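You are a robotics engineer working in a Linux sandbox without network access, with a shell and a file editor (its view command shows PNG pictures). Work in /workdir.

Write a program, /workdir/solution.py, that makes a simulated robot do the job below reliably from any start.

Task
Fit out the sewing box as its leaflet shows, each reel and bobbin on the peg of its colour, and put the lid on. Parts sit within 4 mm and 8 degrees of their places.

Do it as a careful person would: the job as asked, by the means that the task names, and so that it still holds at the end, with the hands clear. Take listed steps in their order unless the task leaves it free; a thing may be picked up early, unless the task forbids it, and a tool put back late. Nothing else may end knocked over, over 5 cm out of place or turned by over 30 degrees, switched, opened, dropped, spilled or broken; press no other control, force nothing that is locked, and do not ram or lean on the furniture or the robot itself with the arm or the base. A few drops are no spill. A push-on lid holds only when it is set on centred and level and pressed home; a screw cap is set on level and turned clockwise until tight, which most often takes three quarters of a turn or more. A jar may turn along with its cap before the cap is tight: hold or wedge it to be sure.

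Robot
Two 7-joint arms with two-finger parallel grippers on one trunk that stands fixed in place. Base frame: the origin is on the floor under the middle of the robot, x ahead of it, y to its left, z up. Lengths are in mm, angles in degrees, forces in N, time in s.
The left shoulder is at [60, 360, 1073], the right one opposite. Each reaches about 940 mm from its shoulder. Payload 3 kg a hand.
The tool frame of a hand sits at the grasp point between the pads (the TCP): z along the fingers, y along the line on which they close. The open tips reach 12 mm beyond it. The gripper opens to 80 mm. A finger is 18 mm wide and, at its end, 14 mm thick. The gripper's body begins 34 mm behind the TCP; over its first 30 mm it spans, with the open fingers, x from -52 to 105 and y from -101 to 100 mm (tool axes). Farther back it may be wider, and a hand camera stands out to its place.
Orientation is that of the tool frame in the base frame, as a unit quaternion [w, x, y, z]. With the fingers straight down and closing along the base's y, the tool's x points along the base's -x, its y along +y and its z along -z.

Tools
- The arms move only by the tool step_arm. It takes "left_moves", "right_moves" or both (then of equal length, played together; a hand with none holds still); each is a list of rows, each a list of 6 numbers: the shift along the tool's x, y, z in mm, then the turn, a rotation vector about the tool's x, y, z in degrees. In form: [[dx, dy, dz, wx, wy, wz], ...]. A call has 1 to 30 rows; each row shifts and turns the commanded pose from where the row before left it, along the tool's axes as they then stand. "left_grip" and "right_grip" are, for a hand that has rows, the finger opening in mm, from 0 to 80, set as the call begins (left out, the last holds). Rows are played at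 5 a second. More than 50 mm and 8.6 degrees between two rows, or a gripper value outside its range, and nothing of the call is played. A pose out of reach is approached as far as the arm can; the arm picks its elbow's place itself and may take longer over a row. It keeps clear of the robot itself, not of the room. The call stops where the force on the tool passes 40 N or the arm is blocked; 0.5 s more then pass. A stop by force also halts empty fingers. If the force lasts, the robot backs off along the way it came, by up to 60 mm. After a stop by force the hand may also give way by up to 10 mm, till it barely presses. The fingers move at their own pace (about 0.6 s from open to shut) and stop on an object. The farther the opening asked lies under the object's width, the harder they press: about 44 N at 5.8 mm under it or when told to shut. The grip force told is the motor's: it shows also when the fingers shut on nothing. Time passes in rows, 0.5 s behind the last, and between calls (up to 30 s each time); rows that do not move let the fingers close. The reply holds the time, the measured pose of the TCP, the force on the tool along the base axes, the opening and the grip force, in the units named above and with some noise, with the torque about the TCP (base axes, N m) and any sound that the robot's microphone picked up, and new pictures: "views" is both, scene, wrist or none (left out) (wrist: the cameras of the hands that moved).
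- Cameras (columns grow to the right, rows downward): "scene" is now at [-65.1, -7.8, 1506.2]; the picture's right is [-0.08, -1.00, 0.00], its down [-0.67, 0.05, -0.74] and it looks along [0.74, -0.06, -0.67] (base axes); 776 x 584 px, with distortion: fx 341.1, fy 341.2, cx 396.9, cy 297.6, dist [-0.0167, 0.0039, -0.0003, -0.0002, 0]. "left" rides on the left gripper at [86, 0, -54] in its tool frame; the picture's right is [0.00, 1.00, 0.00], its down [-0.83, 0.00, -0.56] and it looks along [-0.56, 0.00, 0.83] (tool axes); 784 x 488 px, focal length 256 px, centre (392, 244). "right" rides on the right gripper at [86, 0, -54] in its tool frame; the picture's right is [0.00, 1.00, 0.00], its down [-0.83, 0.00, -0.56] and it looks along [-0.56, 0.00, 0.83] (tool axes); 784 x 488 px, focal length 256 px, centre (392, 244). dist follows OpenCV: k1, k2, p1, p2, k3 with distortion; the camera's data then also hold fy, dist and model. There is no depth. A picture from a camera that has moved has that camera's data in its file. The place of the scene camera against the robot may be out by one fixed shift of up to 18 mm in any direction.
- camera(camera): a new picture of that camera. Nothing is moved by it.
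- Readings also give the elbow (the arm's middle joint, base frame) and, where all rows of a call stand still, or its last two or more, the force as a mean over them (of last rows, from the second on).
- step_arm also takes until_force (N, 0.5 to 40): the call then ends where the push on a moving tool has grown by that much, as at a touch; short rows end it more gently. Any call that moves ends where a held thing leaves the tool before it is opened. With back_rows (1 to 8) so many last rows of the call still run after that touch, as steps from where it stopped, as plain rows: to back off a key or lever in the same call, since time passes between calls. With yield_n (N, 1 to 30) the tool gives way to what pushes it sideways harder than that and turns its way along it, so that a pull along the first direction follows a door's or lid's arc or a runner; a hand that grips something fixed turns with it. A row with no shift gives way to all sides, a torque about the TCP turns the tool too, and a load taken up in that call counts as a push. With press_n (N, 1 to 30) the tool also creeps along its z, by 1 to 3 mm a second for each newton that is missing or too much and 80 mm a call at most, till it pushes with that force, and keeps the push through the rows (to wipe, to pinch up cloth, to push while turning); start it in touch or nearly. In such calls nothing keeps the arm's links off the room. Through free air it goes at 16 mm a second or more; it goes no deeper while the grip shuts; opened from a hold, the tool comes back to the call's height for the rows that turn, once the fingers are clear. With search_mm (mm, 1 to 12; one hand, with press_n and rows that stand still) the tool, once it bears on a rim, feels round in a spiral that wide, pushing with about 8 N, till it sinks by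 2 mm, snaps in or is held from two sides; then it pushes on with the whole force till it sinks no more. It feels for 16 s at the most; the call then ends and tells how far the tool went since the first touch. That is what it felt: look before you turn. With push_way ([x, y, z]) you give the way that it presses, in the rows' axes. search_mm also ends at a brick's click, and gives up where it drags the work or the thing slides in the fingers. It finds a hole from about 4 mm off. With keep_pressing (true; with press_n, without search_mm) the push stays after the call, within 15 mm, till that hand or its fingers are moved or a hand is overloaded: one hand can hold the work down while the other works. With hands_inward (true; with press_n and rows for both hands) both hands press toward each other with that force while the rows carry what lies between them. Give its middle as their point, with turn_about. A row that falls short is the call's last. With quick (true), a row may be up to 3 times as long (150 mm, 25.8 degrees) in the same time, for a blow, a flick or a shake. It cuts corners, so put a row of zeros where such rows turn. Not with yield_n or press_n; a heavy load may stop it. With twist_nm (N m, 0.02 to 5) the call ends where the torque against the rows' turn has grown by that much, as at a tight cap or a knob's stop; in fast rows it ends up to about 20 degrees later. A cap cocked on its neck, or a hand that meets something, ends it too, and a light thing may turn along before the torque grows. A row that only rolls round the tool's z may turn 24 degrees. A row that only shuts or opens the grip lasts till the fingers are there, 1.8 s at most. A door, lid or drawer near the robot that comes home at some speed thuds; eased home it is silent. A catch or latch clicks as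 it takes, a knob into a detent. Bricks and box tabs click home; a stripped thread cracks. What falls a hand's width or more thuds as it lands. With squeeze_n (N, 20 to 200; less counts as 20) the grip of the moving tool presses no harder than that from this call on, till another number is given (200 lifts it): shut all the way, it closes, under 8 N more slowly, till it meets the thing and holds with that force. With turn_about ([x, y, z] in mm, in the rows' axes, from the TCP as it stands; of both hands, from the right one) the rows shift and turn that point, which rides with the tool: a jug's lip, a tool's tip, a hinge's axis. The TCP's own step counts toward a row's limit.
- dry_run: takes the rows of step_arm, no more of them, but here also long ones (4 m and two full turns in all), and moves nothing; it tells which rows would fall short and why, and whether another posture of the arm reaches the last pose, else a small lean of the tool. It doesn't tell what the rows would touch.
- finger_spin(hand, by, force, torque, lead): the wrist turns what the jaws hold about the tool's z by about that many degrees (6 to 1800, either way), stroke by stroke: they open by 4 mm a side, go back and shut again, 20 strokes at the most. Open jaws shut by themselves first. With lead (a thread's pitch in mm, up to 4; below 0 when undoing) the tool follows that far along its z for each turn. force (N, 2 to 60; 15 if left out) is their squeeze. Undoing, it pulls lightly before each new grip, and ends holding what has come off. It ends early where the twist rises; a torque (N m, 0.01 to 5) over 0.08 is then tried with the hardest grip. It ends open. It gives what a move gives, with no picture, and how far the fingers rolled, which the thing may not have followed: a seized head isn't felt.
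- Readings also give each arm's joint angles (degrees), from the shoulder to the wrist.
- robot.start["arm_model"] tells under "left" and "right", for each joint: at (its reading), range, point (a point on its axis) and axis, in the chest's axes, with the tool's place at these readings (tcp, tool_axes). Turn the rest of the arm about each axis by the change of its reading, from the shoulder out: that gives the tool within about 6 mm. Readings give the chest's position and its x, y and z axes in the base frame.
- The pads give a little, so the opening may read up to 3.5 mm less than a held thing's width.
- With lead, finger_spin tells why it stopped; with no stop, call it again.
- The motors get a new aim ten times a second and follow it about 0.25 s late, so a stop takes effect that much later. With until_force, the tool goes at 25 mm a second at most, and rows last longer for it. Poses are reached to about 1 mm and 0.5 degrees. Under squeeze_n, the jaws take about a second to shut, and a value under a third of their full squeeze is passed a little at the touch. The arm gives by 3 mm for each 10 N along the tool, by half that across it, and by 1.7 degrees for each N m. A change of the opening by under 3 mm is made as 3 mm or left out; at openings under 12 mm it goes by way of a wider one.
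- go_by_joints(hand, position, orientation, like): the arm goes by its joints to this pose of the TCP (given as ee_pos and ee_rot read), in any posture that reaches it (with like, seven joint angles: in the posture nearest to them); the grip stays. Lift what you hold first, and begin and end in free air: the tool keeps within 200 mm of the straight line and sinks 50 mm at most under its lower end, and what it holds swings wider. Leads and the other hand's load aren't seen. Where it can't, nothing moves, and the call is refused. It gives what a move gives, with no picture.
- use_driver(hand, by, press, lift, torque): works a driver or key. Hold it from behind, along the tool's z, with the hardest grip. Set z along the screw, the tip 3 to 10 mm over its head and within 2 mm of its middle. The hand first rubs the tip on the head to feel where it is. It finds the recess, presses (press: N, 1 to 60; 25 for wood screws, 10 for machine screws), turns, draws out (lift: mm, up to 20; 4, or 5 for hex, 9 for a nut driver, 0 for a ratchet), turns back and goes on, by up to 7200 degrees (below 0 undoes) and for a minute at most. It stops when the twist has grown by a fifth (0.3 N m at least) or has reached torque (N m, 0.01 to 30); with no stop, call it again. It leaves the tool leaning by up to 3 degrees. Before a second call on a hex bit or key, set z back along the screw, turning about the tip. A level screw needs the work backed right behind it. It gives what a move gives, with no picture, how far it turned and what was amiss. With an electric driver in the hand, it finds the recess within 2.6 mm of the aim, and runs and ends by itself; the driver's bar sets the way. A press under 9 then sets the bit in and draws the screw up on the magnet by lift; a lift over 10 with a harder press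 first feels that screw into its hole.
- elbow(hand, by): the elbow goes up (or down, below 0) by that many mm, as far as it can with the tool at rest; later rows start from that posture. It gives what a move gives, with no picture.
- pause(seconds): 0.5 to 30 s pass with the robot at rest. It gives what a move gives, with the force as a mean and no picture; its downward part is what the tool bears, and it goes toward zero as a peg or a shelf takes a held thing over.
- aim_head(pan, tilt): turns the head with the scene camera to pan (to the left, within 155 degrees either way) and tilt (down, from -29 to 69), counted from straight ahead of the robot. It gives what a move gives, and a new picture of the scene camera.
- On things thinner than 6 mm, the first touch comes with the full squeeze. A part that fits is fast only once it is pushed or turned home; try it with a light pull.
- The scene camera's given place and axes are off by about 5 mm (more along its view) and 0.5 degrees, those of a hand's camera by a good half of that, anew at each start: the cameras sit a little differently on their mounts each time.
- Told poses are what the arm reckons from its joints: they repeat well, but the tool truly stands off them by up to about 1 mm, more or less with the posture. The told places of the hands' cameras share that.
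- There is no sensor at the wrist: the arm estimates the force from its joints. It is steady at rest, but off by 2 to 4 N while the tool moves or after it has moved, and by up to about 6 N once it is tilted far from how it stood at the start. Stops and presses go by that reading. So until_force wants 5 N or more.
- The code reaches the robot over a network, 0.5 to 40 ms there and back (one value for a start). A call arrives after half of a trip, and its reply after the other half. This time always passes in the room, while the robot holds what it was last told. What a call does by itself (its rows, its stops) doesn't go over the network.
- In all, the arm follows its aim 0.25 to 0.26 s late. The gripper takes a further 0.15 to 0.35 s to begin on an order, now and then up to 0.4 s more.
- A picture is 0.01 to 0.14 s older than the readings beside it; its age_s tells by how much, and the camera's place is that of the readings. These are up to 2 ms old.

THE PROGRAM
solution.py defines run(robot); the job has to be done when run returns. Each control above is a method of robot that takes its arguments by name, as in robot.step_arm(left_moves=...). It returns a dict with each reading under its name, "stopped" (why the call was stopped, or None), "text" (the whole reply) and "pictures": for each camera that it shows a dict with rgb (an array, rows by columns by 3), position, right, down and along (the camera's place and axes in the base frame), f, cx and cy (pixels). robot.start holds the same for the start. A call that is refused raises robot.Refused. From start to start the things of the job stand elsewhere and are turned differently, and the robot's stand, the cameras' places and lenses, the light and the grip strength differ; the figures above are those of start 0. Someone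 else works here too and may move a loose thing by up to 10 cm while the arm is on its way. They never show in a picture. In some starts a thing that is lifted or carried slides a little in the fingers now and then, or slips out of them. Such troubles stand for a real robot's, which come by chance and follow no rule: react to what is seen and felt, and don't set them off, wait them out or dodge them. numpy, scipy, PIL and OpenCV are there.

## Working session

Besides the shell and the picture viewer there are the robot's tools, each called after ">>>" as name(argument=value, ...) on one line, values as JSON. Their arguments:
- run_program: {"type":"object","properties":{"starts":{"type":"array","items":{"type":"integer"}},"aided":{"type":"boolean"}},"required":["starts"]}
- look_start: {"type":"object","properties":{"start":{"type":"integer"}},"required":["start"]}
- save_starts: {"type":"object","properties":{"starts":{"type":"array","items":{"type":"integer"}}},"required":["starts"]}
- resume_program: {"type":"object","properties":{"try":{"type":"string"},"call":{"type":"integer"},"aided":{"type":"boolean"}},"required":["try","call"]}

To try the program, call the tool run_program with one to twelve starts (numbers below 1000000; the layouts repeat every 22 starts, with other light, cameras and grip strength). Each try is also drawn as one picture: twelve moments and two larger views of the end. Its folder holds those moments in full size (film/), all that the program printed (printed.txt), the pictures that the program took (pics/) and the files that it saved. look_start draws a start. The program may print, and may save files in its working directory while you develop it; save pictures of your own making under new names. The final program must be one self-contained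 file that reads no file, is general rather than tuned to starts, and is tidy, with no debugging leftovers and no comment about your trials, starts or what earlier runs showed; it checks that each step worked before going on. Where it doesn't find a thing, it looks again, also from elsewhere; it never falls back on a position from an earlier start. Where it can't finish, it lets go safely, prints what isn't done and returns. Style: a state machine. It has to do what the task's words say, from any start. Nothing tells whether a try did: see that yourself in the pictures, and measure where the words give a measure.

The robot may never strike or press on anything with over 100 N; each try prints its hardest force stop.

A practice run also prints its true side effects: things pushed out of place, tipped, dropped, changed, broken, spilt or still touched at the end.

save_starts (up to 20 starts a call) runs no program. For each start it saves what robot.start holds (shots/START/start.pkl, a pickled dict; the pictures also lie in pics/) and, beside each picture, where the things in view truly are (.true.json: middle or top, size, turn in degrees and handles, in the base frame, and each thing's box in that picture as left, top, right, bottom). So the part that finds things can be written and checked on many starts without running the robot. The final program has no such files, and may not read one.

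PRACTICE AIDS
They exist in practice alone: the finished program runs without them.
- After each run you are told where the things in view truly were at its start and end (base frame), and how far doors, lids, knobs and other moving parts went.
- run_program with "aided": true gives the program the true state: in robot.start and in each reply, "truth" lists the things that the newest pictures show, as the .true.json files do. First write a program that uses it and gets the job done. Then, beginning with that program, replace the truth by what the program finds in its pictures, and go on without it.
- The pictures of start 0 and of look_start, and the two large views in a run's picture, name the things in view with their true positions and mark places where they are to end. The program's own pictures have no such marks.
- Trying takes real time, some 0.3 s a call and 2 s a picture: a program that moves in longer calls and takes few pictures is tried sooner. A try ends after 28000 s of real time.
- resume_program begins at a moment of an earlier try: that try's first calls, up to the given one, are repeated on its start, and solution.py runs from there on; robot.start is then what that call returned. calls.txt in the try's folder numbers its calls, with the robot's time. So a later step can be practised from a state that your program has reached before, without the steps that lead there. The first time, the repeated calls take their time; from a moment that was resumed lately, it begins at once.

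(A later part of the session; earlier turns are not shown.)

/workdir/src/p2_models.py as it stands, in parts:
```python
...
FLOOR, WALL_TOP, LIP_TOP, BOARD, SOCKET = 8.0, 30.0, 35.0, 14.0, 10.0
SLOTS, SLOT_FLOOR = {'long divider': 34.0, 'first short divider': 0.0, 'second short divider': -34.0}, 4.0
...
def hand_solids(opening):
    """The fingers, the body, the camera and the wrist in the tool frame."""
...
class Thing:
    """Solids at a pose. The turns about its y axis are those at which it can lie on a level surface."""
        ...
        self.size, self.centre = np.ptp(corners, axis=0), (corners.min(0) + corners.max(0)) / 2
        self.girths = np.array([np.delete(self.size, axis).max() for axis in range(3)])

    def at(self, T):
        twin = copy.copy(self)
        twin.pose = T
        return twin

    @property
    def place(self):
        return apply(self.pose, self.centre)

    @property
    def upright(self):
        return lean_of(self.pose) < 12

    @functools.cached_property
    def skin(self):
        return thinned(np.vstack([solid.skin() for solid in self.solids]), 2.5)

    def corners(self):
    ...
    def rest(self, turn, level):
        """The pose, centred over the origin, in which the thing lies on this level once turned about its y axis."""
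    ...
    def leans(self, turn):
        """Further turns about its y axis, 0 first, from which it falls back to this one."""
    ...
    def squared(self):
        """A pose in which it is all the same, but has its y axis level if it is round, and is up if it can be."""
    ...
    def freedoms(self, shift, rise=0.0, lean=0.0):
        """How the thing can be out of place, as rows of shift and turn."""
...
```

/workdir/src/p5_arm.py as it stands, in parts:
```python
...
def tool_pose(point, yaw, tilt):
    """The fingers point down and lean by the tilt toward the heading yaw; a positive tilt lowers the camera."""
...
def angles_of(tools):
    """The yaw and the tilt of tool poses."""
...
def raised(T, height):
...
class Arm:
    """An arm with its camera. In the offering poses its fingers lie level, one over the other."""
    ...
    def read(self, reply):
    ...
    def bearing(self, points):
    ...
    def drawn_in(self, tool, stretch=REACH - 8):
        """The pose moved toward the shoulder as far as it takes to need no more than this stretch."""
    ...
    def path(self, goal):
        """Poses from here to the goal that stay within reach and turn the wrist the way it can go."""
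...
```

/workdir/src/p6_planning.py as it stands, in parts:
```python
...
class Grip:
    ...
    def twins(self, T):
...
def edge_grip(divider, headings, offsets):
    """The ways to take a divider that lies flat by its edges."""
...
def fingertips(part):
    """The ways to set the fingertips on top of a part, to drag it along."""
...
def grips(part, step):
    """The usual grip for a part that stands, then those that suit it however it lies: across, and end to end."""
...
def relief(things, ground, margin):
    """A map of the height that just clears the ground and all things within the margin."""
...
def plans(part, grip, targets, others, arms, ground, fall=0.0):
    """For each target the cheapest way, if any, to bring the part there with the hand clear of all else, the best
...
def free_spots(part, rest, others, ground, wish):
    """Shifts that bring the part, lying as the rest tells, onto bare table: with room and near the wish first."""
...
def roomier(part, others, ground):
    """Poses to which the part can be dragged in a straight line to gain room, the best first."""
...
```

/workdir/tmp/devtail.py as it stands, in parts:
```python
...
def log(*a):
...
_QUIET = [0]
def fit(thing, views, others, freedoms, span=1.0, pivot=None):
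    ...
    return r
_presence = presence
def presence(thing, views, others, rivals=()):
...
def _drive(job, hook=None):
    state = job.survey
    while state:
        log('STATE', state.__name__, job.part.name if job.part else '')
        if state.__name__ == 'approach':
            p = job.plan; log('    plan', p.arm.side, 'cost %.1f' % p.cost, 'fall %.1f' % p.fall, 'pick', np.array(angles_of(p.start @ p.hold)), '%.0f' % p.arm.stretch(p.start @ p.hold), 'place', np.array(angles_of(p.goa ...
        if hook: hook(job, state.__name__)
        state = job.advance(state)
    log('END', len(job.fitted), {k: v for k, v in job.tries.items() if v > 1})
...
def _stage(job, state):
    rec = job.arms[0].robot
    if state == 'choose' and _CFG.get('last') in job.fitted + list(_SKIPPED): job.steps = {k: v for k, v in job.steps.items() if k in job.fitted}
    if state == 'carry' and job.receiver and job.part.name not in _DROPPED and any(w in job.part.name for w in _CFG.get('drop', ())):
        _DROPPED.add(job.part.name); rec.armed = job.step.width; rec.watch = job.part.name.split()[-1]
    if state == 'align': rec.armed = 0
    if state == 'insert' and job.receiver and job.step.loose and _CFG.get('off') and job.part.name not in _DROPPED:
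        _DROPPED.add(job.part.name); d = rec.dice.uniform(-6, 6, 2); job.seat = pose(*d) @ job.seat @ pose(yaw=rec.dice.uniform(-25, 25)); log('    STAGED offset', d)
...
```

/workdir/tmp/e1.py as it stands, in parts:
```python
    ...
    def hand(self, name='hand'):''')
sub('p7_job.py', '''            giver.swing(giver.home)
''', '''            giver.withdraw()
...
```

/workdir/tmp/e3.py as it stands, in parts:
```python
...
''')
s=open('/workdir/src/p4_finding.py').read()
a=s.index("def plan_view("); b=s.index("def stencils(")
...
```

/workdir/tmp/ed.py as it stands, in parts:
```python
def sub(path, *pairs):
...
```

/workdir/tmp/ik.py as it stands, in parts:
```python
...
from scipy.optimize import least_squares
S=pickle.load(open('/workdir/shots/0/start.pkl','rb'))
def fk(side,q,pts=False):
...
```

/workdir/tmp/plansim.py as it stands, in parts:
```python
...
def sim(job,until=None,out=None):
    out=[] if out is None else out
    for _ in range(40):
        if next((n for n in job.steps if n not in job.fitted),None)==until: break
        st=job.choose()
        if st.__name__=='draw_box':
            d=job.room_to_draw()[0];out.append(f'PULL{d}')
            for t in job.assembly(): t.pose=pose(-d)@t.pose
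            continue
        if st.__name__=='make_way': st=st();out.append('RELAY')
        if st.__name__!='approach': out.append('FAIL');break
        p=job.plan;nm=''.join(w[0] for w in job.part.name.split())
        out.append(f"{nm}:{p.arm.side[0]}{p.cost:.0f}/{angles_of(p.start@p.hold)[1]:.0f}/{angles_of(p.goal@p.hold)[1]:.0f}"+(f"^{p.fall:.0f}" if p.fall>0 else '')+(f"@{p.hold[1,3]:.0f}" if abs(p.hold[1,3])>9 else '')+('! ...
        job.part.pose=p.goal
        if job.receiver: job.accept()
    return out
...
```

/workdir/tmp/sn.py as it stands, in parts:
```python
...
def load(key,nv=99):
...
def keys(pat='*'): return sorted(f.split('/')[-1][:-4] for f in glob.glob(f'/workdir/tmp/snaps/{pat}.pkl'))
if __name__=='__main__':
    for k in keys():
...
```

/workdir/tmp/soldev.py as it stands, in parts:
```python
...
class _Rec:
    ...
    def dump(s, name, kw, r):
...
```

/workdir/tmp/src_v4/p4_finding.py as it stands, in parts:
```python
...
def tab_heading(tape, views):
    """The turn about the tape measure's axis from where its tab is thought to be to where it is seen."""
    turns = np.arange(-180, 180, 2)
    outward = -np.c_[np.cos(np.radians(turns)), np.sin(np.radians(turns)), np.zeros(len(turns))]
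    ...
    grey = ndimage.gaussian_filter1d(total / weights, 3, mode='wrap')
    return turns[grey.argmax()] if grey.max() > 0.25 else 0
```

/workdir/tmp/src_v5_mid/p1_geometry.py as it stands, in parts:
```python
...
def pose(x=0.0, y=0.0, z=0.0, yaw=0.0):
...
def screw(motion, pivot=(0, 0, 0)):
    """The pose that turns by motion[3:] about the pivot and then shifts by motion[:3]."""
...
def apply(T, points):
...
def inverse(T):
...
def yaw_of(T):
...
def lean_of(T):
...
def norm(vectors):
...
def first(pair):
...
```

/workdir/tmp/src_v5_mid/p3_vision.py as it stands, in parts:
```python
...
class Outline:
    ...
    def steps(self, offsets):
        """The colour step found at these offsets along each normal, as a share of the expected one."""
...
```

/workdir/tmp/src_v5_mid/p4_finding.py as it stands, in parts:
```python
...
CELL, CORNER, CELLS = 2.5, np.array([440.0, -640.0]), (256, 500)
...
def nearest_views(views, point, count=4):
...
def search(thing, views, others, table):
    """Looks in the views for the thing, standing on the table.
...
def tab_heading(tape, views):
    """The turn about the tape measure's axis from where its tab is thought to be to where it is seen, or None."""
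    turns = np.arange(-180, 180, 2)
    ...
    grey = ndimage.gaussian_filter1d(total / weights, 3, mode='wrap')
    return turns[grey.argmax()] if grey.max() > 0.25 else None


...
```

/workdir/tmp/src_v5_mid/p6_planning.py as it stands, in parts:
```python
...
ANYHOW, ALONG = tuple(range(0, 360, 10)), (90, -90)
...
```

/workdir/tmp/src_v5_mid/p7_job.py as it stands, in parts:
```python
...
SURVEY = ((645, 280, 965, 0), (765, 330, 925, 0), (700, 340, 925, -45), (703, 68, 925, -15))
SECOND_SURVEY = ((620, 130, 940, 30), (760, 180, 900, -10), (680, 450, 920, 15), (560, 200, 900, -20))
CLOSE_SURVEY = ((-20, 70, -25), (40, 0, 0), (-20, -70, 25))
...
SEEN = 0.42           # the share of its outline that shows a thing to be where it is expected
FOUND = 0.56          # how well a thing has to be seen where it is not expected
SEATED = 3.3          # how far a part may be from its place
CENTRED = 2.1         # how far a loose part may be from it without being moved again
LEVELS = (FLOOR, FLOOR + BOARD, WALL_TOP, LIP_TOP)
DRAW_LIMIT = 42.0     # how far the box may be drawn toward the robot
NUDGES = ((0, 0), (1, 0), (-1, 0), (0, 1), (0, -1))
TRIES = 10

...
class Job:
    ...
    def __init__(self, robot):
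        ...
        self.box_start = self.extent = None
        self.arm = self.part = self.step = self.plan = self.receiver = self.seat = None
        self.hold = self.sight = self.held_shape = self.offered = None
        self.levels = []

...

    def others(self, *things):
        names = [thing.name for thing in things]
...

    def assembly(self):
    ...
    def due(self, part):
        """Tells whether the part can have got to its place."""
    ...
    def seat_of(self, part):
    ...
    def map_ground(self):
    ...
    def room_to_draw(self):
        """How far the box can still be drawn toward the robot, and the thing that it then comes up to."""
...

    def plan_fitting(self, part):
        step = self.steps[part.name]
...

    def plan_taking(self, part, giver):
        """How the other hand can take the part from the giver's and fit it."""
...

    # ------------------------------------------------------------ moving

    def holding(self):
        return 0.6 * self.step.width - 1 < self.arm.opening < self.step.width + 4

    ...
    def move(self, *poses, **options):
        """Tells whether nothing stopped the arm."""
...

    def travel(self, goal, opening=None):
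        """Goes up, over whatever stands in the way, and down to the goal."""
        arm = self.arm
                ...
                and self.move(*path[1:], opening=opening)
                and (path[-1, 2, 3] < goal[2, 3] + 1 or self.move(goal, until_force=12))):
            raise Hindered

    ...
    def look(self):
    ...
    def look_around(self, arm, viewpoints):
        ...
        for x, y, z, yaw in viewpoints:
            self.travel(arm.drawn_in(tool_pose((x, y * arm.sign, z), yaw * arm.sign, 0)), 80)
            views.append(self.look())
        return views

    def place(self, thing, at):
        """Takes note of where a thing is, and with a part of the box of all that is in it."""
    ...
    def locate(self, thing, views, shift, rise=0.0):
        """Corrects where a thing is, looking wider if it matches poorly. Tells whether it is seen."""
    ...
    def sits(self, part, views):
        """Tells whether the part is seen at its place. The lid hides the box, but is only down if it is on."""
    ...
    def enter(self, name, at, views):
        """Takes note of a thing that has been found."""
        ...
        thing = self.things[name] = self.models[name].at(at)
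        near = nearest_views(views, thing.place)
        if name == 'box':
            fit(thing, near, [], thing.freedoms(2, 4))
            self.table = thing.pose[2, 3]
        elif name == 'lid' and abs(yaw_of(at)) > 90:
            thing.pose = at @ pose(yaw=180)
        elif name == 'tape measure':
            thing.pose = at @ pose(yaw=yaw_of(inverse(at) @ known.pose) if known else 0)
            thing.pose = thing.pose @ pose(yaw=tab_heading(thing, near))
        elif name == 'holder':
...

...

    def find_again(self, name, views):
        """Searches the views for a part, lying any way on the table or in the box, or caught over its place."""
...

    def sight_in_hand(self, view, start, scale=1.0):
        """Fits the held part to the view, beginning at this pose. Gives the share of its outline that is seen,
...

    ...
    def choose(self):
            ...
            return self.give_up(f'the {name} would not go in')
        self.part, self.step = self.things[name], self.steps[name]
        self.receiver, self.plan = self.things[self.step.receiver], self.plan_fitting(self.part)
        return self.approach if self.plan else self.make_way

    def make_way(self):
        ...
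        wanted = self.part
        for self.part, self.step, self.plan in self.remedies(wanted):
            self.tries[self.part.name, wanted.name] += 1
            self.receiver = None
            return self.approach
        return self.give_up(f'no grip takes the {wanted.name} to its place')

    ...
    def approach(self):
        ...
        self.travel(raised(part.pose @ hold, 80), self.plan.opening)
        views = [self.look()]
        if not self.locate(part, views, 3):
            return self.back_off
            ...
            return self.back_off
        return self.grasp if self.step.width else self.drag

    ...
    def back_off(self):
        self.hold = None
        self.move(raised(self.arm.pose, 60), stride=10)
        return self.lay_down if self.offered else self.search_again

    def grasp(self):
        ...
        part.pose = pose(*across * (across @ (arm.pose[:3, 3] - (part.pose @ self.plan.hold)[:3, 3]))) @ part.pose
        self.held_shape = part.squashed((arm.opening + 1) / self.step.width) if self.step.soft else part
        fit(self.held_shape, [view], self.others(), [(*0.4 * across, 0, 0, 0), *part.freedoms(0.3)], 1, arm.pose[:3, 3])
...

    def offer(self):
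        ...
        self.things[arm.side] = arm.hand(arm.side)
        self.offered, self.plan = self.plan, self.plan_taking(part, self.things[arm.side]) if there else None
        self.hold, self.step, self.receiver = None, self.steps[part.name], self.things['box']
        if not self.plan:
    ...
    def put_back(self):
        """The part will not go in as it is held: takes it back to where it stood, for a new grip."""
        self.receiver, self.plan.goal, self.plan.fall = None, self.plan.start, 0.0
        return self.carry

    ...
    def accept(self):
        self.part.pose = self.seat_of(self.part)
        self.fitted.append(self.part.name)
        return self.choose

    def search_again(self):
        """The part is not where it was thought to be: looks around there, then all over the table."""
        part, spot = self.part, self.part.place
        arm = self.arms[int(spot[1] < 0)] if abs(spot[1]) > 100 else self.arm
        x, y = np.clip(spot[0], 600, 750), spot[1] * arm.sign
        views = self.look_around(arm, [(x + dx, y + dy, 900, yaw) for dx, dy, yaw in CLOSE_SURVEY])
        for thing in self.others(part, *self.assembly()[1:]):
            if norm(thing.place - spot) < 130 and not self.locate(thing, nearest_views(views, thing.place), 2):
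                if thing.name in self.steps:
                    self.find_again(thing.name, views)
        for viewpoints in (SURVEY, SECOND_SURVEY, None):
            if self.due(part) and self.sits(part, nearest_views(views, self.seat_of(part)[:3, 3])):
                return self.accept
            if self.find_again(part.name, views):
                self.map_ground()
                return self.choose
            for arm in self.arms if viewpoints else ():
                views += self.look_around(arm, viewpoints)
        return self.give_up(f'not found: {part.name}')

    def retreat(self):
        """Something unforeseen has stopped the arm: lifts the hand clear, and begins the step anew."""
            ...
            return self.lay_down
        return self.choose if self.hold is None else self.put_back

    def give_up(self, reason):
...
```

```bash
cd /workdir/tmp && python - <<'E'
from ed import sub
s=open('../src/p7_job.py').read()
a=s.index('    def plan_fitting'); b=s.index('    # ------------------------------------------------------------ moving')
new='''    def plans(self, part, grip, targets):
        return plans(part, grip, targets, self.others(part), self.arms, self.ground)

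    def plan_fitting(self, part, giver=None):
        """How a hand can take the part, as it stands or from the giver's hand, and fit it; or None."""
        step, others = self.steps[part.name], self.others(part, giver) + [giver] if giver else self.others(part)
        arms = [arm for arm in self.arms if not giver or arm.side != giver.name]
        return next(plans(part, step.grip, [step.grip.twins(self.seat_of(part))], others, arms, self.ground, step.fall), None)

    def table_targets(self, part, turn):
        """Targets on bare table in front of the box, at which the part lies turned over by this angle."""
        box = self.things['box']
        drawn = box.at(pose(self.box_start[0] - DRAW_LIMIT - box.place[0]) @ box.pose)
        spins = range(0, 360, 20) if part.round and turn % 180 == 0 else (0,)
        ways = np.array([pose(yaw=spin) @ part.rest(turn + lean, self.table) for lean in part.leans(turn) for spin in spins])
        targets = []
        for turned in (pose(yaw=yaw) @ ways for yaw in (range(0, 360, 45) if len(spins) == 1 else (0,))):
            spots = free_spots(part, turned[0], self.others(part) + [drawn], self.ground, apply(drawn.pose, (-130, 0, 0)))
            targets += [spot @ turned for spot in itertools.islice(spots, 2 if len(spins) == 1 else 4)]
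        return targets

    def set_asides(self, part):
        return self.plans(part, self.steps[part.name].grip, self.table_targets(part, 0))

    def turnovers(self, part):
        """The ways for one hand to hold a flat divider up on its edge for the other, the best first."""
        end, found = min(part.size[1] / 2 - 9, 40), []
        for arm, heading, offset in itertools.product(self.arms, ALONG, (end, -end)):
            grip = edge_grip(part, (heading,), (offset,))
            for plan in itertools.islice(plans(part, grip, [part.pose[None]], self.others(part), [arm], self.ground), 1):
                offer = max(arm.offers, key=lambda tool: (tool @ inverse(plan.hold))[2, 2])
                plan.goal = offer @ inverse(plan.hold)
                taking = self.plan_fitting(part.at(plan.goal), Thing(arm.side, hand_solids(22), offer))
                if taking:
                    found.append((plan.cost + taking.cost, plan))
        return [plan for _, plan in sorted(found, key=first)]

    def relays(self, part, turns):
        """Moves onto bare table, from where the part can be fitted or at least be brought to an earlier turn."""
        for k, turn in enumerate(turns):
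            targets = self.table_targets(part, turn)
            for grip in grips(part, self.steps[part.name]):
                for plan in itertools.islice(self.plans(part, grip, targets), 4):
                    rested = part.at(plan.rest)
                    if (self.plan_fitting(rested) if rested.upright else
                            part.name in SLOTS and self.turnovers(rested) or any(self.relays(rested, turns[:k]))):
                        yield plan

    def remedies(self, part):
        """Moves, of the part or of others, that may help where no one grip takes the part to its place."""
        step, seat, blocker = self.steps[part.name], self.seat_of(part), self.room_to_draw()[1]
        loose = [thing for thing in self.others(part, *self.assembly())
                 if thing.name in self.steps and not self.tries[thing.name, part.name]]
        if step.loose and part.upright and norm(part.pose[:3, 3] - seat[:3, 3]) < 20:
            turn = yaw_of(seat @ inverse(part.pose)) * (step.grip.symmetry == 360)
            goal = screw([*(seat - part.pose)[:2, 3], 0, 0, 0, turn], part.pose[:3, 3]) @ part.pose
            yield from self.plans(part, fingertips(part), [goal[None]])
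        if part.name in SLOTS and not part.upright:
            yield from self.turnovers(part)
        if part.name in SLOTS and part.upright and blocker in loose:
            yield from self.set_asides(blocker)
        yield from self.relays(part, part.turns)
        if part.upright and blocker in loose:
            yield from self.set_asides(blocker)
        for goal in roomier(part, self.others(part), self.ground):
            yield from self.plans(part, fingertips(part), [goal[None]])
        for thing in sorted(loose, key=lambda thing: norm(thing.place - part.place)):
            if norm(thing.place - part.place) < 120 and thing.name not in SLOTS:
                yield from self.set_asides(thing)

'''
s=s[:a]+new+s[b:]
a=s.index('    def find_again'); b=s.index('    def sight_in_hand')
s=s[:a]+'''    def find_again(self, part, views):
        """Searches the views for a part, lying any way and anywhere. Gives how well it is seen, and its pose."""
        others = self.others(part)
        best = (0.0, part.pose) if part.name in SLOTS else search(part, views, others, self.table)
        return best if best[0] > SURE else max(best, hunt(part, views, others, self.table), key=first)

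'''+s[b:]
a=s.index('    def search_again'); b=s.index('    def retreat')
s=s[:a]+'''    def search_again(self):
        """The part is not where it was thought to be: looks around there, then all over the table."""
        part, arm = self.part, self.arm_near(self.part.place)
        x, y = np.clip(part.place[0], 600, 750), part.place[1] * arm.sign
        for arms, viewpoints in (([arm], [(x + dx, y + dy, 900, yaw) for dx, dy, yaw in CLOSE_SURVEY]),
                                 (self.arms, SURVEY), (self.arms, SECOND_SURVEY)):
            views = [view for arm in arms for view in self.look_around(arm, viewpoints)]
            self.review_neighbours(part, views)
            if self.due(part) and self.sits(part, nearest_views(views, self.seat_of(part)[:3, 3])):
                return self.accept
            score, at = self.find_again(part, views)
            if score > SEEN and (score < SURE or not part.at(at).upright or part.name == 'tape measure'):
                views = self.circle(part.at(at).place)
                score, at = self.find_again(part.at(at), views)
            if score > FOUND_AGAIN:
                self.enter(part.name, at, views)
                self.map_ground()
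                return self.choose
        return self.give_up(f'not found: {part.name}')

'''+s[b:]
open('../src/p7_job.py','w').write(s)
sub('p7_job.py',
'''SEATED = 3.3 ''','''FOUND_AGAIN = 0.62    # the same for a part that may lie any way
SURE = 0.8            # how well a part has to be seen to need no second look
SEATED = 3.3 ''',
'''LEVELS = (FLOOR, FLOOR + BOARD, WALL_TOP, LIP_TOP)
''','','TRIES = 10','TRIES = 14',
'''        self.arm = self.part = self.step = self.plan = self.receiver = self.seat = None
''','''        self.arm = self.part = self.plan = self.receiver = self.seat = None
''',
'''    def others(self, *things):''','''    @property
    def step(self):
        return self.steps[self.part.name]

    def others(self, *things):''',
'''        return 0.6 * self.step.width - 1 < self.arm.opening < self.step.width + 4''',
'''        return 0.6 * self.plan.grip.width - 1 < self.arm.opening < self.plan.grip.width + 4''',
'''    def travel(self, goal, opening=None):
        """Goes up, over whatever stands in the way, and down to the goal."""''',
'''    def arm_near(self, point):
        return self.arms[int(point[1] < 0)] if abs(point[1]) > 100 else self.arm

    def travel(self, goal, opening=None, land=True):
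        """Goes up, over whatever stands in the way, and, if it is to land, all the way down to the goal."""''',
'''                and (path[-1, 2, 3] < goal[2, 3] + 1 or self.move(goal, until_force=12))):''',
'''                and (not land or path[-1, 2, 3] < goal[2, 3] + 1 or self.move(goal, until_force=12))):''',
'''            self.travel(arm.drawn_in(tool_pose((x, y * arm.sign, z), yaw * arm.sign, 0)), 80)
            views.append(self.look())
        return views
''','''            self.travel(arm.drawn_in(tool_pose((x, y * arm.sign, z), yaw * arm.sign, 0)), 80, land=False)
            views.append(self.look())
        return views

    def circle(self, point):
        """Looks at the point from all sides."""
        arm = self.arm_near(point)
        yaws = arm.sign * arm.bearing(point) - 45 + np.linspace(125, -125, 5)
        x, y, z = point[0], point[1] * arm.sign, self.table + 150
        return self.look_around(arm, [(*apply(pose(x, y, z, yaw), (-50, 0, 0)), yaw) for yaw in yaws])
''',
'''        near = nearest_views(views, thing.place)
        if name == 'box':
            fit(thing, near, [], thing.freedoms(2, 4))''','''        if name == 'box':
            fit(thing, nearest_views(views, thing.place), [], thing.freedoms(2, 4))''',
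'''        elif name == 'lid' and abs(yaw_of(at)) > 90:''','''        elif name == 'lid' and abs(yaw_of(at)) > 90:''',
'''        elif name == 'tape measure':
            thing.pose = at @ pose(yaw=yaw_of(inverse(at) @ known.pose) if known else 0)
            thing.pose = thing.pose @ pose(yaw=tab_heading(thing, near))''','''        elif name == 'tape measure' and thing.upright:
            thing.pose = at @ pose(yaw=yaw_of(inverse(at) @ known.pose) if known else 0)
            thing.pose = thing.pose @ pose(yaw=tab_heading(thing, nearest_views(views, thing.place, 5)))''',
'''    def sight_in_hand(''','''    def review_neighbours(self, part, views):
        """Corrects where the things around a lost part are, since it may have struck them."""
        for thing in self.others(part, *self.assembly()[1:]):
            if norm(thing.place - part.place) < 130 and not self.locate(thing, nearest_views(views, thing.place), 2):
                score, at = self.find_again(thing, views) if thing.name in self.steps else (0, None)
                if score > SURE:
                    self.enter(thing.name, at, views)

    def sight_in_hand(''',
'''        self.part, self.step = self.things[name], self.steps[name]
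        self.receiver, self.plan = self.things[self.step.receiver], self.plan_fitting(self.part)
''','''        self.part, self.receiver = self.things[name], self.things[self.steps[name].receiver]
        self.plan = self.plan_fitting(self.part) if self.part.upright or name in SLOTS else None
''',
'''        for self.part, self.step, self.plan in self.remedies(wanted):
            self.tries[self.part.name, wanted.name] += 1
            self.receiver = None
''','''        for self.plan in self.remedies(wanted):
            self.part, self.receiver = self.plan.part, None
            self.tries[self.part.name, wanted.name] += 1
''',
'''        return self.grasp if self.step.width else self.drag''','''        return self.grasp if self.plan.grip.width else self.drag''',
'''        self.hold = None
        self.move(raised(self.arm.pose, 60), stride=10)
        return self.lay_down if''','''        self.hold = None
        self.arm.shunned.append(self.plan.start @ self.plan.hold)
        self.move(raised(self.arm.pose, 60), stride=10)
        return self.lay_down if''',
'''(arm.opening + 1) / self.step.width)''','''(arm.opening + 1) / self.plan.grip.width)''',
'''        self.offered, self.plan = self.plan, self.plan_taking(part, self.things[arm.side]) if there else None
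        self.hold, self.step, self.receiver = None, self.steps[part.name], self.things['box']''',
'''        self.offered, self.plan = self.plan, self.plan_fitting(part, self.things[arm.side]) if there else None
        self.hold, self.receiver = None, self.things['box']''',
'''        self.receiver, self.plan.goal, self.plan.fall = None, self.plan.start, 0.0
''','''        self.arm.shunned.append(self.plan.goal @ self.plan.hold)
        self.receiver, self.plan.goal, self.plan.fall = None, self.plan.start, 0.0
''',
'''        views = [self.look()]
        if norm(self.part.place - self.part.at(''','''        if self.plan.grip is not self.step.grip:
            return self.search_again
        views = [self.look()]
        if norm(self.part.place - self.part.at(''',
'''        self.fitted.append(self.part.name)
''','''        self.fitted.append(self.part.name)
        for arm in self.arms:
            arm.shunned.clear()
''',
'''        return self.choose if self.hold is None else self.put_back''','''        if self.hold is None and self.plan:
            self.arm.shunned.append(self.plan.start @ self.plan.hold)
        return self.choose if self.hold is None else self.put_back''',
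)
sub('p4_finding.py','''to where it is seen, or None."""''','''to where it is seen."""''','''if grey.max() > 0.25 else None''','''if grey.max() > 0.25 else 0''')
E
grep -n "tab_heading" ../src/*.py; python - <<'E'
import re
p='/workdir/tmp/devtail.py'; s=open(p).read()
s=s.replace("rec.armed = job.step.width","rec.armed = job.plan.grip.width")
s=s.replace("""_presence = presence""","""_hunt = hunt
def hunt(thing, views, others, table):
    _QUIET[0] += 1; t0 = _time.process_time()
    try: r = _hunt(thing, views, others, table)
    finally: _QUIET[0] -= 1
    if not _QUIET[0]: log('    hunt', thing.name, len(views), thing.at(r[1]).place.round(1), round(yaw_of(r[1])), 'lean', round(lean_of(r[1])), '%.2f' % r[0], '%.0fs' % (_time.process_time() - t0))
    return r
_presence = presence""",1)
s=s.replace("""'open', p.opening, 'to',""","""'open', p.opening, 'lean %.0f>%.0f>%.0f' % (lean_of(p.start), lean_of(p.goal), lean_of(p.rest)), 'roll %.2f %.2f' % ((p.start @ p.hold)[2, 1], (p.goal @ p.hold)[2, 1]), 'to',""")
open(p,'w').write(s)
p='/workdir/tmp/plansim.py'; s=open(p).read()
s=s.replace("job.step.width","p.grip.width").replace("job.part.pose=p.goal","job.part.pose=p.rest")
open(p,'w').write(s)
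E
cd /workdir && bash tmp/build.sh && cd tmp && cat dev.py | head -20 && (time python plansim.py 0 1 2 3 4 5 6 7 8 9 10 > ps_a.txt 2>&1 & python plansim.py 11 12 13 14 15 16 17 18 19 20 21 > ps_b.txt 2>&1; wait; cat ps_a.txt ps_b.txt)
```

```text
../src/p4_finding.py:151:def tab_heading(tape, views):
../src/p7_job.py:283:            thing.pose = thing.pose @ pose(yaw=tab_heading(thing, nearest_views(views, thing.place, 5)))
import sys,pickle,glob,time
sys.path.insert(0,'/workdir/tmp')
from sol import *
import sol
np.set_printoptions(precision=2,suppress=True,linewidth=200)
HS={}
def hs(w):
    w=round(w*2)/2
    if w not in HS: HS[w]=hand_solids(w)
    return HS[w]
_a=np.radians(34.0)
def told(pic):
    M=np.array([pic['right'],pic['down'],pic['along']]).T;u,s,vt=np.linalg.svd(M)
    T=np.eye(4);T[:3,:3]=u@vt;T[:3,3]=pic['position'];return T
def toolT(rd,h):
    q=rd[h+'_ee_rot'];T=np.eye(4);T[:3,:3]=Rotation.from_quat([*q[1:],q[0]]).as_matrix();T[:3,3]=rd[h+'_ee_pos'];return T
def load(path):
    REC=pickle.load(open(path,'rb'));R,C,m,v,Y=pickle.load(open(path+'.ba','rb'));V=[]
    for k,(tag,h,rd,_,pic) in enumerate(REC):
        T=np.eye(4);T[:3,:3]=R[k];T[:3,3]=C[k]
0 9 PULL17 ld:r8/20/20@-60 PULL25 rr:r6/30/30^2 t:r14/30/30^7 p:r6/-25/-25^17 bt:r5/-20/-20^16 l:l0/5/5
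1 4 PULL35 ld:l7/5/5@60 ssd:l3/5/5@10 PULL7 rr:r6/30/30^10 yb:r5/25/25^1 t:r15/30/30^7 p:r8/-35/-35^17 bt:r6/-25/-25^16 l:l1/10/10
2 8 PULL27 ld:l6/20/20@-30 rr:r9/30/30^5 yr:l5/25/25^11 yb:r6/30/30^6 gb:r6/15/15^2 PULL15 t:r14/30/30^7 p:r5/-10/-10^16 tm:r5/0/0^18 bt:r6/-25/-25^16 l:l2/-20/-20
3 8 PULL39 ld:l6/5/5@45 rr:r7/30/30^5 yr:r5/25/25^3 RELAY p:r7/-35/-35^17 bt:r6/-25/-25^16 l:l0/5/5
4 3 PULL32 ld:l7/5/5@-60 rr:r8/30/30^5 yr:l7/15/15^10 PULL10 p:r7/-35/-35^14 bt:r10/-45/-45^16 l:l1/-10/-10
5 11 PULL41 ld:l6/5/5@45 rr:r7/30/30^2 yr:l7/20/20^10 yb:r5/25/25^1 RELAY p:r5/10/10^16 bt:r5/-20/-20^16 l:l0/5/5
6 5 PULL11 ld:l13/5/5@90 ssd:l4/10/10@20 PULL31 rr:r6/30/30^2 yb:r5/25/25^1 t:r14/30/30^7 p:r6/-25/-25^17 bt:r5/-15/-15^15 l:l0/5/5
7 4 PULL39 ld:l8/-0/0@45 rr:r7/30/30^13 yb:r5/30/30^1 RELAY p:r5/-20/-20^17 bt:r7/-35/-35^16 l:l0/5/5
8 2 PULL42 rr:r6/30/30^6 t:r14/30/30^7 p:r5/-10/-10^16 bt:r6/-25/-25^16 l:l3/-25/-25
9 2 PULL42 ld:l5/10/10@-30 t:r14/30/30^7 p:r12/-45/-45^14 bt:r6/-25/-25^16 l:l0/5/5
10 3 PULL40 ld:l6/5/5@45 ssd:l3/5/5@10 rr:r6/30/30^13 yb:r5/25/25^1 RELAY p:r6/-25/-25^17 bt:r6/-25/-25^16 l:l0/5/5
11 4 PULL42 ld:l6/5/5@45 rr:r6/30/30^6 t:l9/30/30^8 p:r5/-15/-15^16 bt:r7/-35/-35^16 l:l0/5/5
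12 7 PULL26 ld:r6/15/15@-60 PULL16 rr:r6/30/30^10 t:r14/30/30^7 p:r5/-15/-15^16 bt:r6/-25/-25^16 l:l0/5/5
13 5 PULL25 ld:l7/10/10@60 ssd:l3/10/10@10 PULL17 rr:r7/30/30^10 t:r14/30/30^7 p:r5/-20/-20^17 bt:r5/-15/-15^15 l:l0/5/5
14 3 PULL30 ld:l8/5/5@60 ssd:l3/10/10@10 PULL12 rr:r6/30/30^10 t:r14/30/30^7 p:r5/10/10^16 bt:r6/-25/-25^16 l:l0/5/5
15 5 PULL9 PULL33 p:r5/-10/-10^16 bt:r8/-40/-40^16 l:l3/-25/-25
16 6 PULL35 ld:l7/5/5@60 rr:r7/30/30^13 yr:l8/20/20^10 PULL7 t:l5/15/15 p:r5/10/10^16 bt:r7/-35/-35^16 l:l0/5/5
17 4 PULL35 ld:l7/5/5@60 ssd:l3/5/5@10 PULL7 rr:r7/30/30^2 t:l5/20/20^8 p:r5/-15/-15^16 bt:r5/-20/-20^16 l:l0/5/5
18 3 PULL42 ld:l5/5/5@45 rr:r6/30/30^10 t:r14/30/30^7 p:r5/-10/-10^16 bt:r5/-25/-25^16 l:l0/5/5
19 5 PULL42 rr:r6/30/30^10 t:r14/30/30^7 p:r5/-15/-15^16 bt:r9/-40/-40^16 l:l0/5/5
20 5 PULL13 ld:l10/10/10@90 ssd:l3/15/15@10 PULL29 rr:r6/25/25^11 rb:r6/25/25^2 t:r14/30/30^7 p:r6/-30/-30^17 bt:r5/-20/-20^16 l:l0/5/5
21 4 PULL42 ld:l5/5/5@30 rr:r6/30/30^2 t:r14/30/30^7 p:r14/-45/-45^14 bt:r6/-30/-30^16 l:l0/5/5
real	0m59.951s
user	1m1.654s
sys	0m1.686s
```

```bash
cd /workdir/tmp && cat > chain.py <<'E'
from sn import *
import resource
class R: start=pickle.load(open('/workdir/shots/0/start.pkl','rb'))
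def chain(job,name,n=6):
    job.arms=[Arm(R(),'left'),Arm(R(),'right')]; job.arm=job.arms[0]; job.tries['draw']=9; out=[]
    for _ in range(n):
        t0=time.process_time(); st=job.choose()
        if st.__name__=='make_way': st=st()
        if st.__name__!='approach': out.append('FAIL %.0fs'%(time.process_time()-t0)); return False,out
        p=job.plan; a,b=p.start@p.hold,p.goal@p.hold
        kind='FIT' if job.receiver else 'drag' if not p.grip.width else 'offer' if p.goal[2,3]>890 else ('' if job.part.name==name else job.part.name[:6])+'w%d'%p.grip.width
        if job.receiver: out.append('FIT'); return True,out
        out.append('%s c%.0f %.0f>%.0f L%.0f>%.0f%s%s %.0fs'%(kind,p.cost,angles_of(a)[1],angles_of(b)[1],lean_of(p.goal),lean_of(p.rest),' R%.1f/%.1f'%(a[2,1],b[2,1]) if max(abs(a[2,1]),abs(b[2,1]))>0.1 and kind!='offer' else '','!' if p.opening<p.grip.width+8 else '',time.process_time()-t0))
        if kind=='offer': return True,out
        job.part.pose=job.part.at(p.rest).squared()
    return False,out
if __name__=='__main__':
    import io,contextlib,os
    ks=[k for k in keys(sys.argv[3] if len(sys.argv)>3 else '*') if not (k.startswith('021_62') and 600<int(k[-3:])<770)][int(sys.argv[1])::int(sys.argv[2])]
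    for k in ks:
        f=f'snaps/{k}.found'
        job,views,t,S=load(k,0 if os.path.exists(f) else 3); part=job.part
        if not os.path.exists(f): pickle.dump(job.find_again(part,views),open(f,'wb'))
        sc,at=pickle.load(open(f,'rb')); del views
        if sc<0.6: print(k,part.name,'not found %.2f'%sc); continue
        part.pose=at; job.map_ground(); job.steps={n:s for n,s in job.steps.items() if n in job.fitted or n==part.name or list(job.steps).index(n)>list(job.steps).index(part.name)}
        loc=apply(inverse(job.things['box'].pose),part.place); inbox=abs(loc[0])<72 and abs(loc[1])<122
        head='%s %s %s z%.0f L%.0f'%(k[1:],''.join(w[0] for w in part.name.split()),'box(%.0f,%.0f)'%tuple(loc[:2]) if inbox else 'tab',loc[2],lean_of(at))
        with contextlib.redirect_stdout(io.StringIO()): ok,out=chain(job,part.name)
        if out!=['FIT']: print(head,'|',' | '.join(out),flush=True)
    print('peak MB',resource.getrusage(resource.RUSAGE_SELF).ru_maxrss//1024)
E
export OMP_NUM_THREADS=1 OPENBLAS_NUM_THREADS=1; (timeout 570 python chain.py 0 2 > ch_a.txt 2>&1 & timeout 570 python chain.py 1 2 > ch_b.txt 2>&1; wait; cat ch_a.txt ch_b.txt | sort)
```

```text
018_55_293 second short divider not found 0.00
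018_55_310 second short divider not found 0.60
021_60_340 green bobbin not found 0.53
021_61_381 green reel not found 0.45
16_43_111 r tab z14 L104 | w16 c3 -6>-6 L104>104 7s | w16 c19 -34>52 L18>0 2s | FIT
16_51_087 ssd tab z3 L90 | drag c1 -0>-0 L90>90 15s | FAIL 7s
18_55_098 fsd tab z2 L96 | drag c5 10>10 L96>96 7s | drag c1 0>0 L96>96 7s | FAIL 7s
18_55_147 fsd tab z3 L90 | drag c1 0>0 L90>90 8s | drag c1 0>0 L90>90 7s | offer c3 -0>135 L0>90 0s
18_55_195 fsd tab z2 L90 | offer c3 -0>135 L0>90 0s
18_55_216 fsd tab z1 L90 | offer c3 0>135 L0>90 0s
18_55_237 fsd tab z2 L90 | offer c3 -0>135 L0>90 0s
18_55_258 fsd tab z2 L90 | offer c3 -0>135 L0>90 0s
18_55_278 ssd tab z12 L90 | offer c4 -10>135 L0>90 0s
18_55_325 ssd tab z3 L90 | offer c21 0>135 L0>90 0s
18_57_100 fsd tab z10 L61 | drag c0 0>0 L61>61 8s | FAIL 7s
18_57_148 ssd tab z4 L90 | offer c3 0>135 L0>90 0s
18_57_195 ssd tab z3 L90 | offer c4 10>135 L0>90 0s
18_57_216 ssd tab z2 L90 | offer c4 10>135 L0>90 0s
18_57_237 ssd tab z2 L90 | w22 c1 0>0 L90>90 10s | offer c4 0>135 L0>90 0s
18_57_284 ssd tab z3 L90 | offer c4 10>135 L0>90 0s
18_57_305 ssd tab z3 L90 | offer c4 15>135 L0>90 0s
18_57_326 ssd tab z2 L90 | offer c5 15>135 L0>90 0s
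18_57_347 ssd tab z2 L90 | offer c5 15>135 L0>90 0s
18_58_057 ld tab z13 L132 | FAIL 8s
21_59_151 rr box(-45,-57) z20 L90 | drag c1 -5>-5 L90>90 3s | w24 c23 20>-55 L15>0 0s | FIT
21_59_200 rr box(-46,-58) z20 L90 | drag c1 -5>-5 L90>90 3s | w24 c24 10>-65 L15>0 0s | FIT
21_59_249 rr box(-46,-58) z20 L90 | drag c1 -5>-5 L90>90 3s | w24 c24 10>-65 L15>0 0s | FIT
21_59_307 yr tab z12 L90 | w24 c16 10>-65 L15>0 1s | FIT
21_59_409 br box(-15,-70) z21 L90 | tape mw52 c0 -10>-10 L0>0 4s | FAIL 3s
21_60_182 yr box(-37,-2) z21 L90 | FAIL 3s
21_60_283 rb box(-37,-83) z15 L0 | w19 c9 -10>-10 L0>0 1s | FIT
21_60_419 nc tab z9 L90 | drag c0 0>0 L90>90 3s | w16 c4 10>10 L90>90 3s | w16 c10 20>-67 L3>0 0s | FIT
21_60_535 t box(-41,52) z18 L0 | drag c2 -10>-10 L0>0 3s | FIT
21_60_553 t box(-32,67) z16 L90 | drag c0 -5>-5 L90>90 3s | FAIL 2s
21_60_584 p tab z24 L120 | w53 c15 40>-49 L31>0 1s | FIT
21_60_642 tm box(-23,-6) z29 L29 | drag c1 -0>-0 L29>29 3s | FAIL 2s
21_60_694 bt box(-27,-67) z30 L164 | drag c27 10>10 L164>164 3s | FAIL 2s
21_60_715 l tab z63 L10 | drag c0 -0>-0 L10>10 3s | drag c0 -0>-0 L10>10 3s | drag c0 -0>-0 L10>10 3s | FAIL 2s
21_61_140 rr box(-16,-7) z20 L90 | drag c0 -5>-5 L90>90 3s | w24 c26 -30>38 L22>0 0s | FIT
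21_61_486 rb box(34,50) z63 L0 | w19 c8 10>10 L0>0 1s | FIT
21_61_563 gb box(-3,-79) z13 L0 | w19 c8 0>0 L0>0! 0s | FIT
21_61_659 nc tab z8 L90 | w16 c10 20>-68 L2>0 0s | FIT
21_62_176 yr box(-35,-16) z21 L90 | drag c0 0>0 L90>90 3s | FAIL 3s
21_62_258 br tab z12 L90 | w24 c8 30>-51 L9>0 1s | FIT
21_62_443 nc tab z8 L90 | w16 c15 20>-70 L0>0 0s | FIT
21_62_486 t tab z11 L0 | w18 c11 20>20 L0>0 0s | FIT
21_62_590 tm tab z9 L180 | w52 c8 -50>40 L90>90 3s | w52 c4 30>-37 L23>0 1s | FIT
21_62_782 l box(22,74) z67 L13 | drag c2 -15>-15 L13>13 2s | drag c4 -35>-35 L13>13 2s | FAIL 2s
peak MB 249
peak MB 253
```

```bash
cd /workdir/tmp && cat > top.py <<'E'
from chain import *
def top(job,parts,half=150,label=''):
    c=job.part.place; h=relief(job.others(job.part),job.ground,0)-job.table
    img=cv2.applyColorMap(np.clip(h*3,0,255).astype(np.uint8),cv2.COLORMAP_BONE)
    for p,col in zip(parts,((0,0,255),(0,200,0),(255,128,0),(0,255,255))):
        for s in p.solids:
            k=apply(p.pose,s.corners); cv2.polylines(img,[cv2.convexHull(np.rint(k[:,1::-1]-CORNER[::-1]).astype(np.int32))],True,col,1)
    i,j=(c[:2]-CORNER).astype(int); img=cv2.copyMakeBorder(img,half,half,half,half,0)[i:i+2*half,j:j+2*half][::-1,::-1].copy()
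    cv2.putText(img,label,(3,12),0,0.42,(0,255,255)); return img
def prep(k):
    job,views,t,S=load(k,0); job.part.pose=pickle.load(open(f'snaps/{k}.found','rb'))[1]; job.map_ground()
    job.arms=[Arm(R(),'left'),Arm(R(),'right')]; job.arm=job.arms[0]; job.tries['draw']=9; return job,t
if __name__=='__main__':
    ims=[]
    for k in sys.argv[1:]:
        job,t=prep(k); p=job.part; print(k,p.name,p.place.round(),t and (t['centre'],t['yaw'],t.get('tilt')))
        ims.append(top(job,[p]+[p.at(g) for g in roomier(p,job.others(p),job.ground)[:2]],label=k))
    ims+=[0*ims[0]]*(-len(ims)%4)
    cv2.imwrite('top.png',np.vstack([np.hstack(ims[i:i+4]) for i in range(0,len(ims),4)]))
E
python top.py 016_51_087 018_55_098 018_57_100 018_58_057 021_59_409 021_60_182 021_62_176 021_60_553
```

```text
016_51_087 second short divider [673. 180. 743.] None
018_55_098 first short divider [739. 130. 743.] ([737.0, 129.0, 742.0], -8.0, 90)
018_57_100 first short divider [659. 197. 750.] ([658.0, 197.0, 751.0], -48.0, 56)
018_58_057 long divider [645. 287. 753.] ([645.0, 287.0, 753.0], -84.0, 128)
021_59_409 blue reel [ 751. -182.  761.] ([752.0, -181.0, 760.0], 6.0, 90)
021_60_182 yellow reel [731. -13. 762.] ([731.0, -13.0, 760.0], 1.0, 90)
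021_62_176 yellow reel [728. -25. 761.] ([728.0, -24.0, 760.0], -157.0, 90)
021_60_553 thimble [737.  58. 757.] ([736.0, 58.0, 757.0], 157.0, 90)
```

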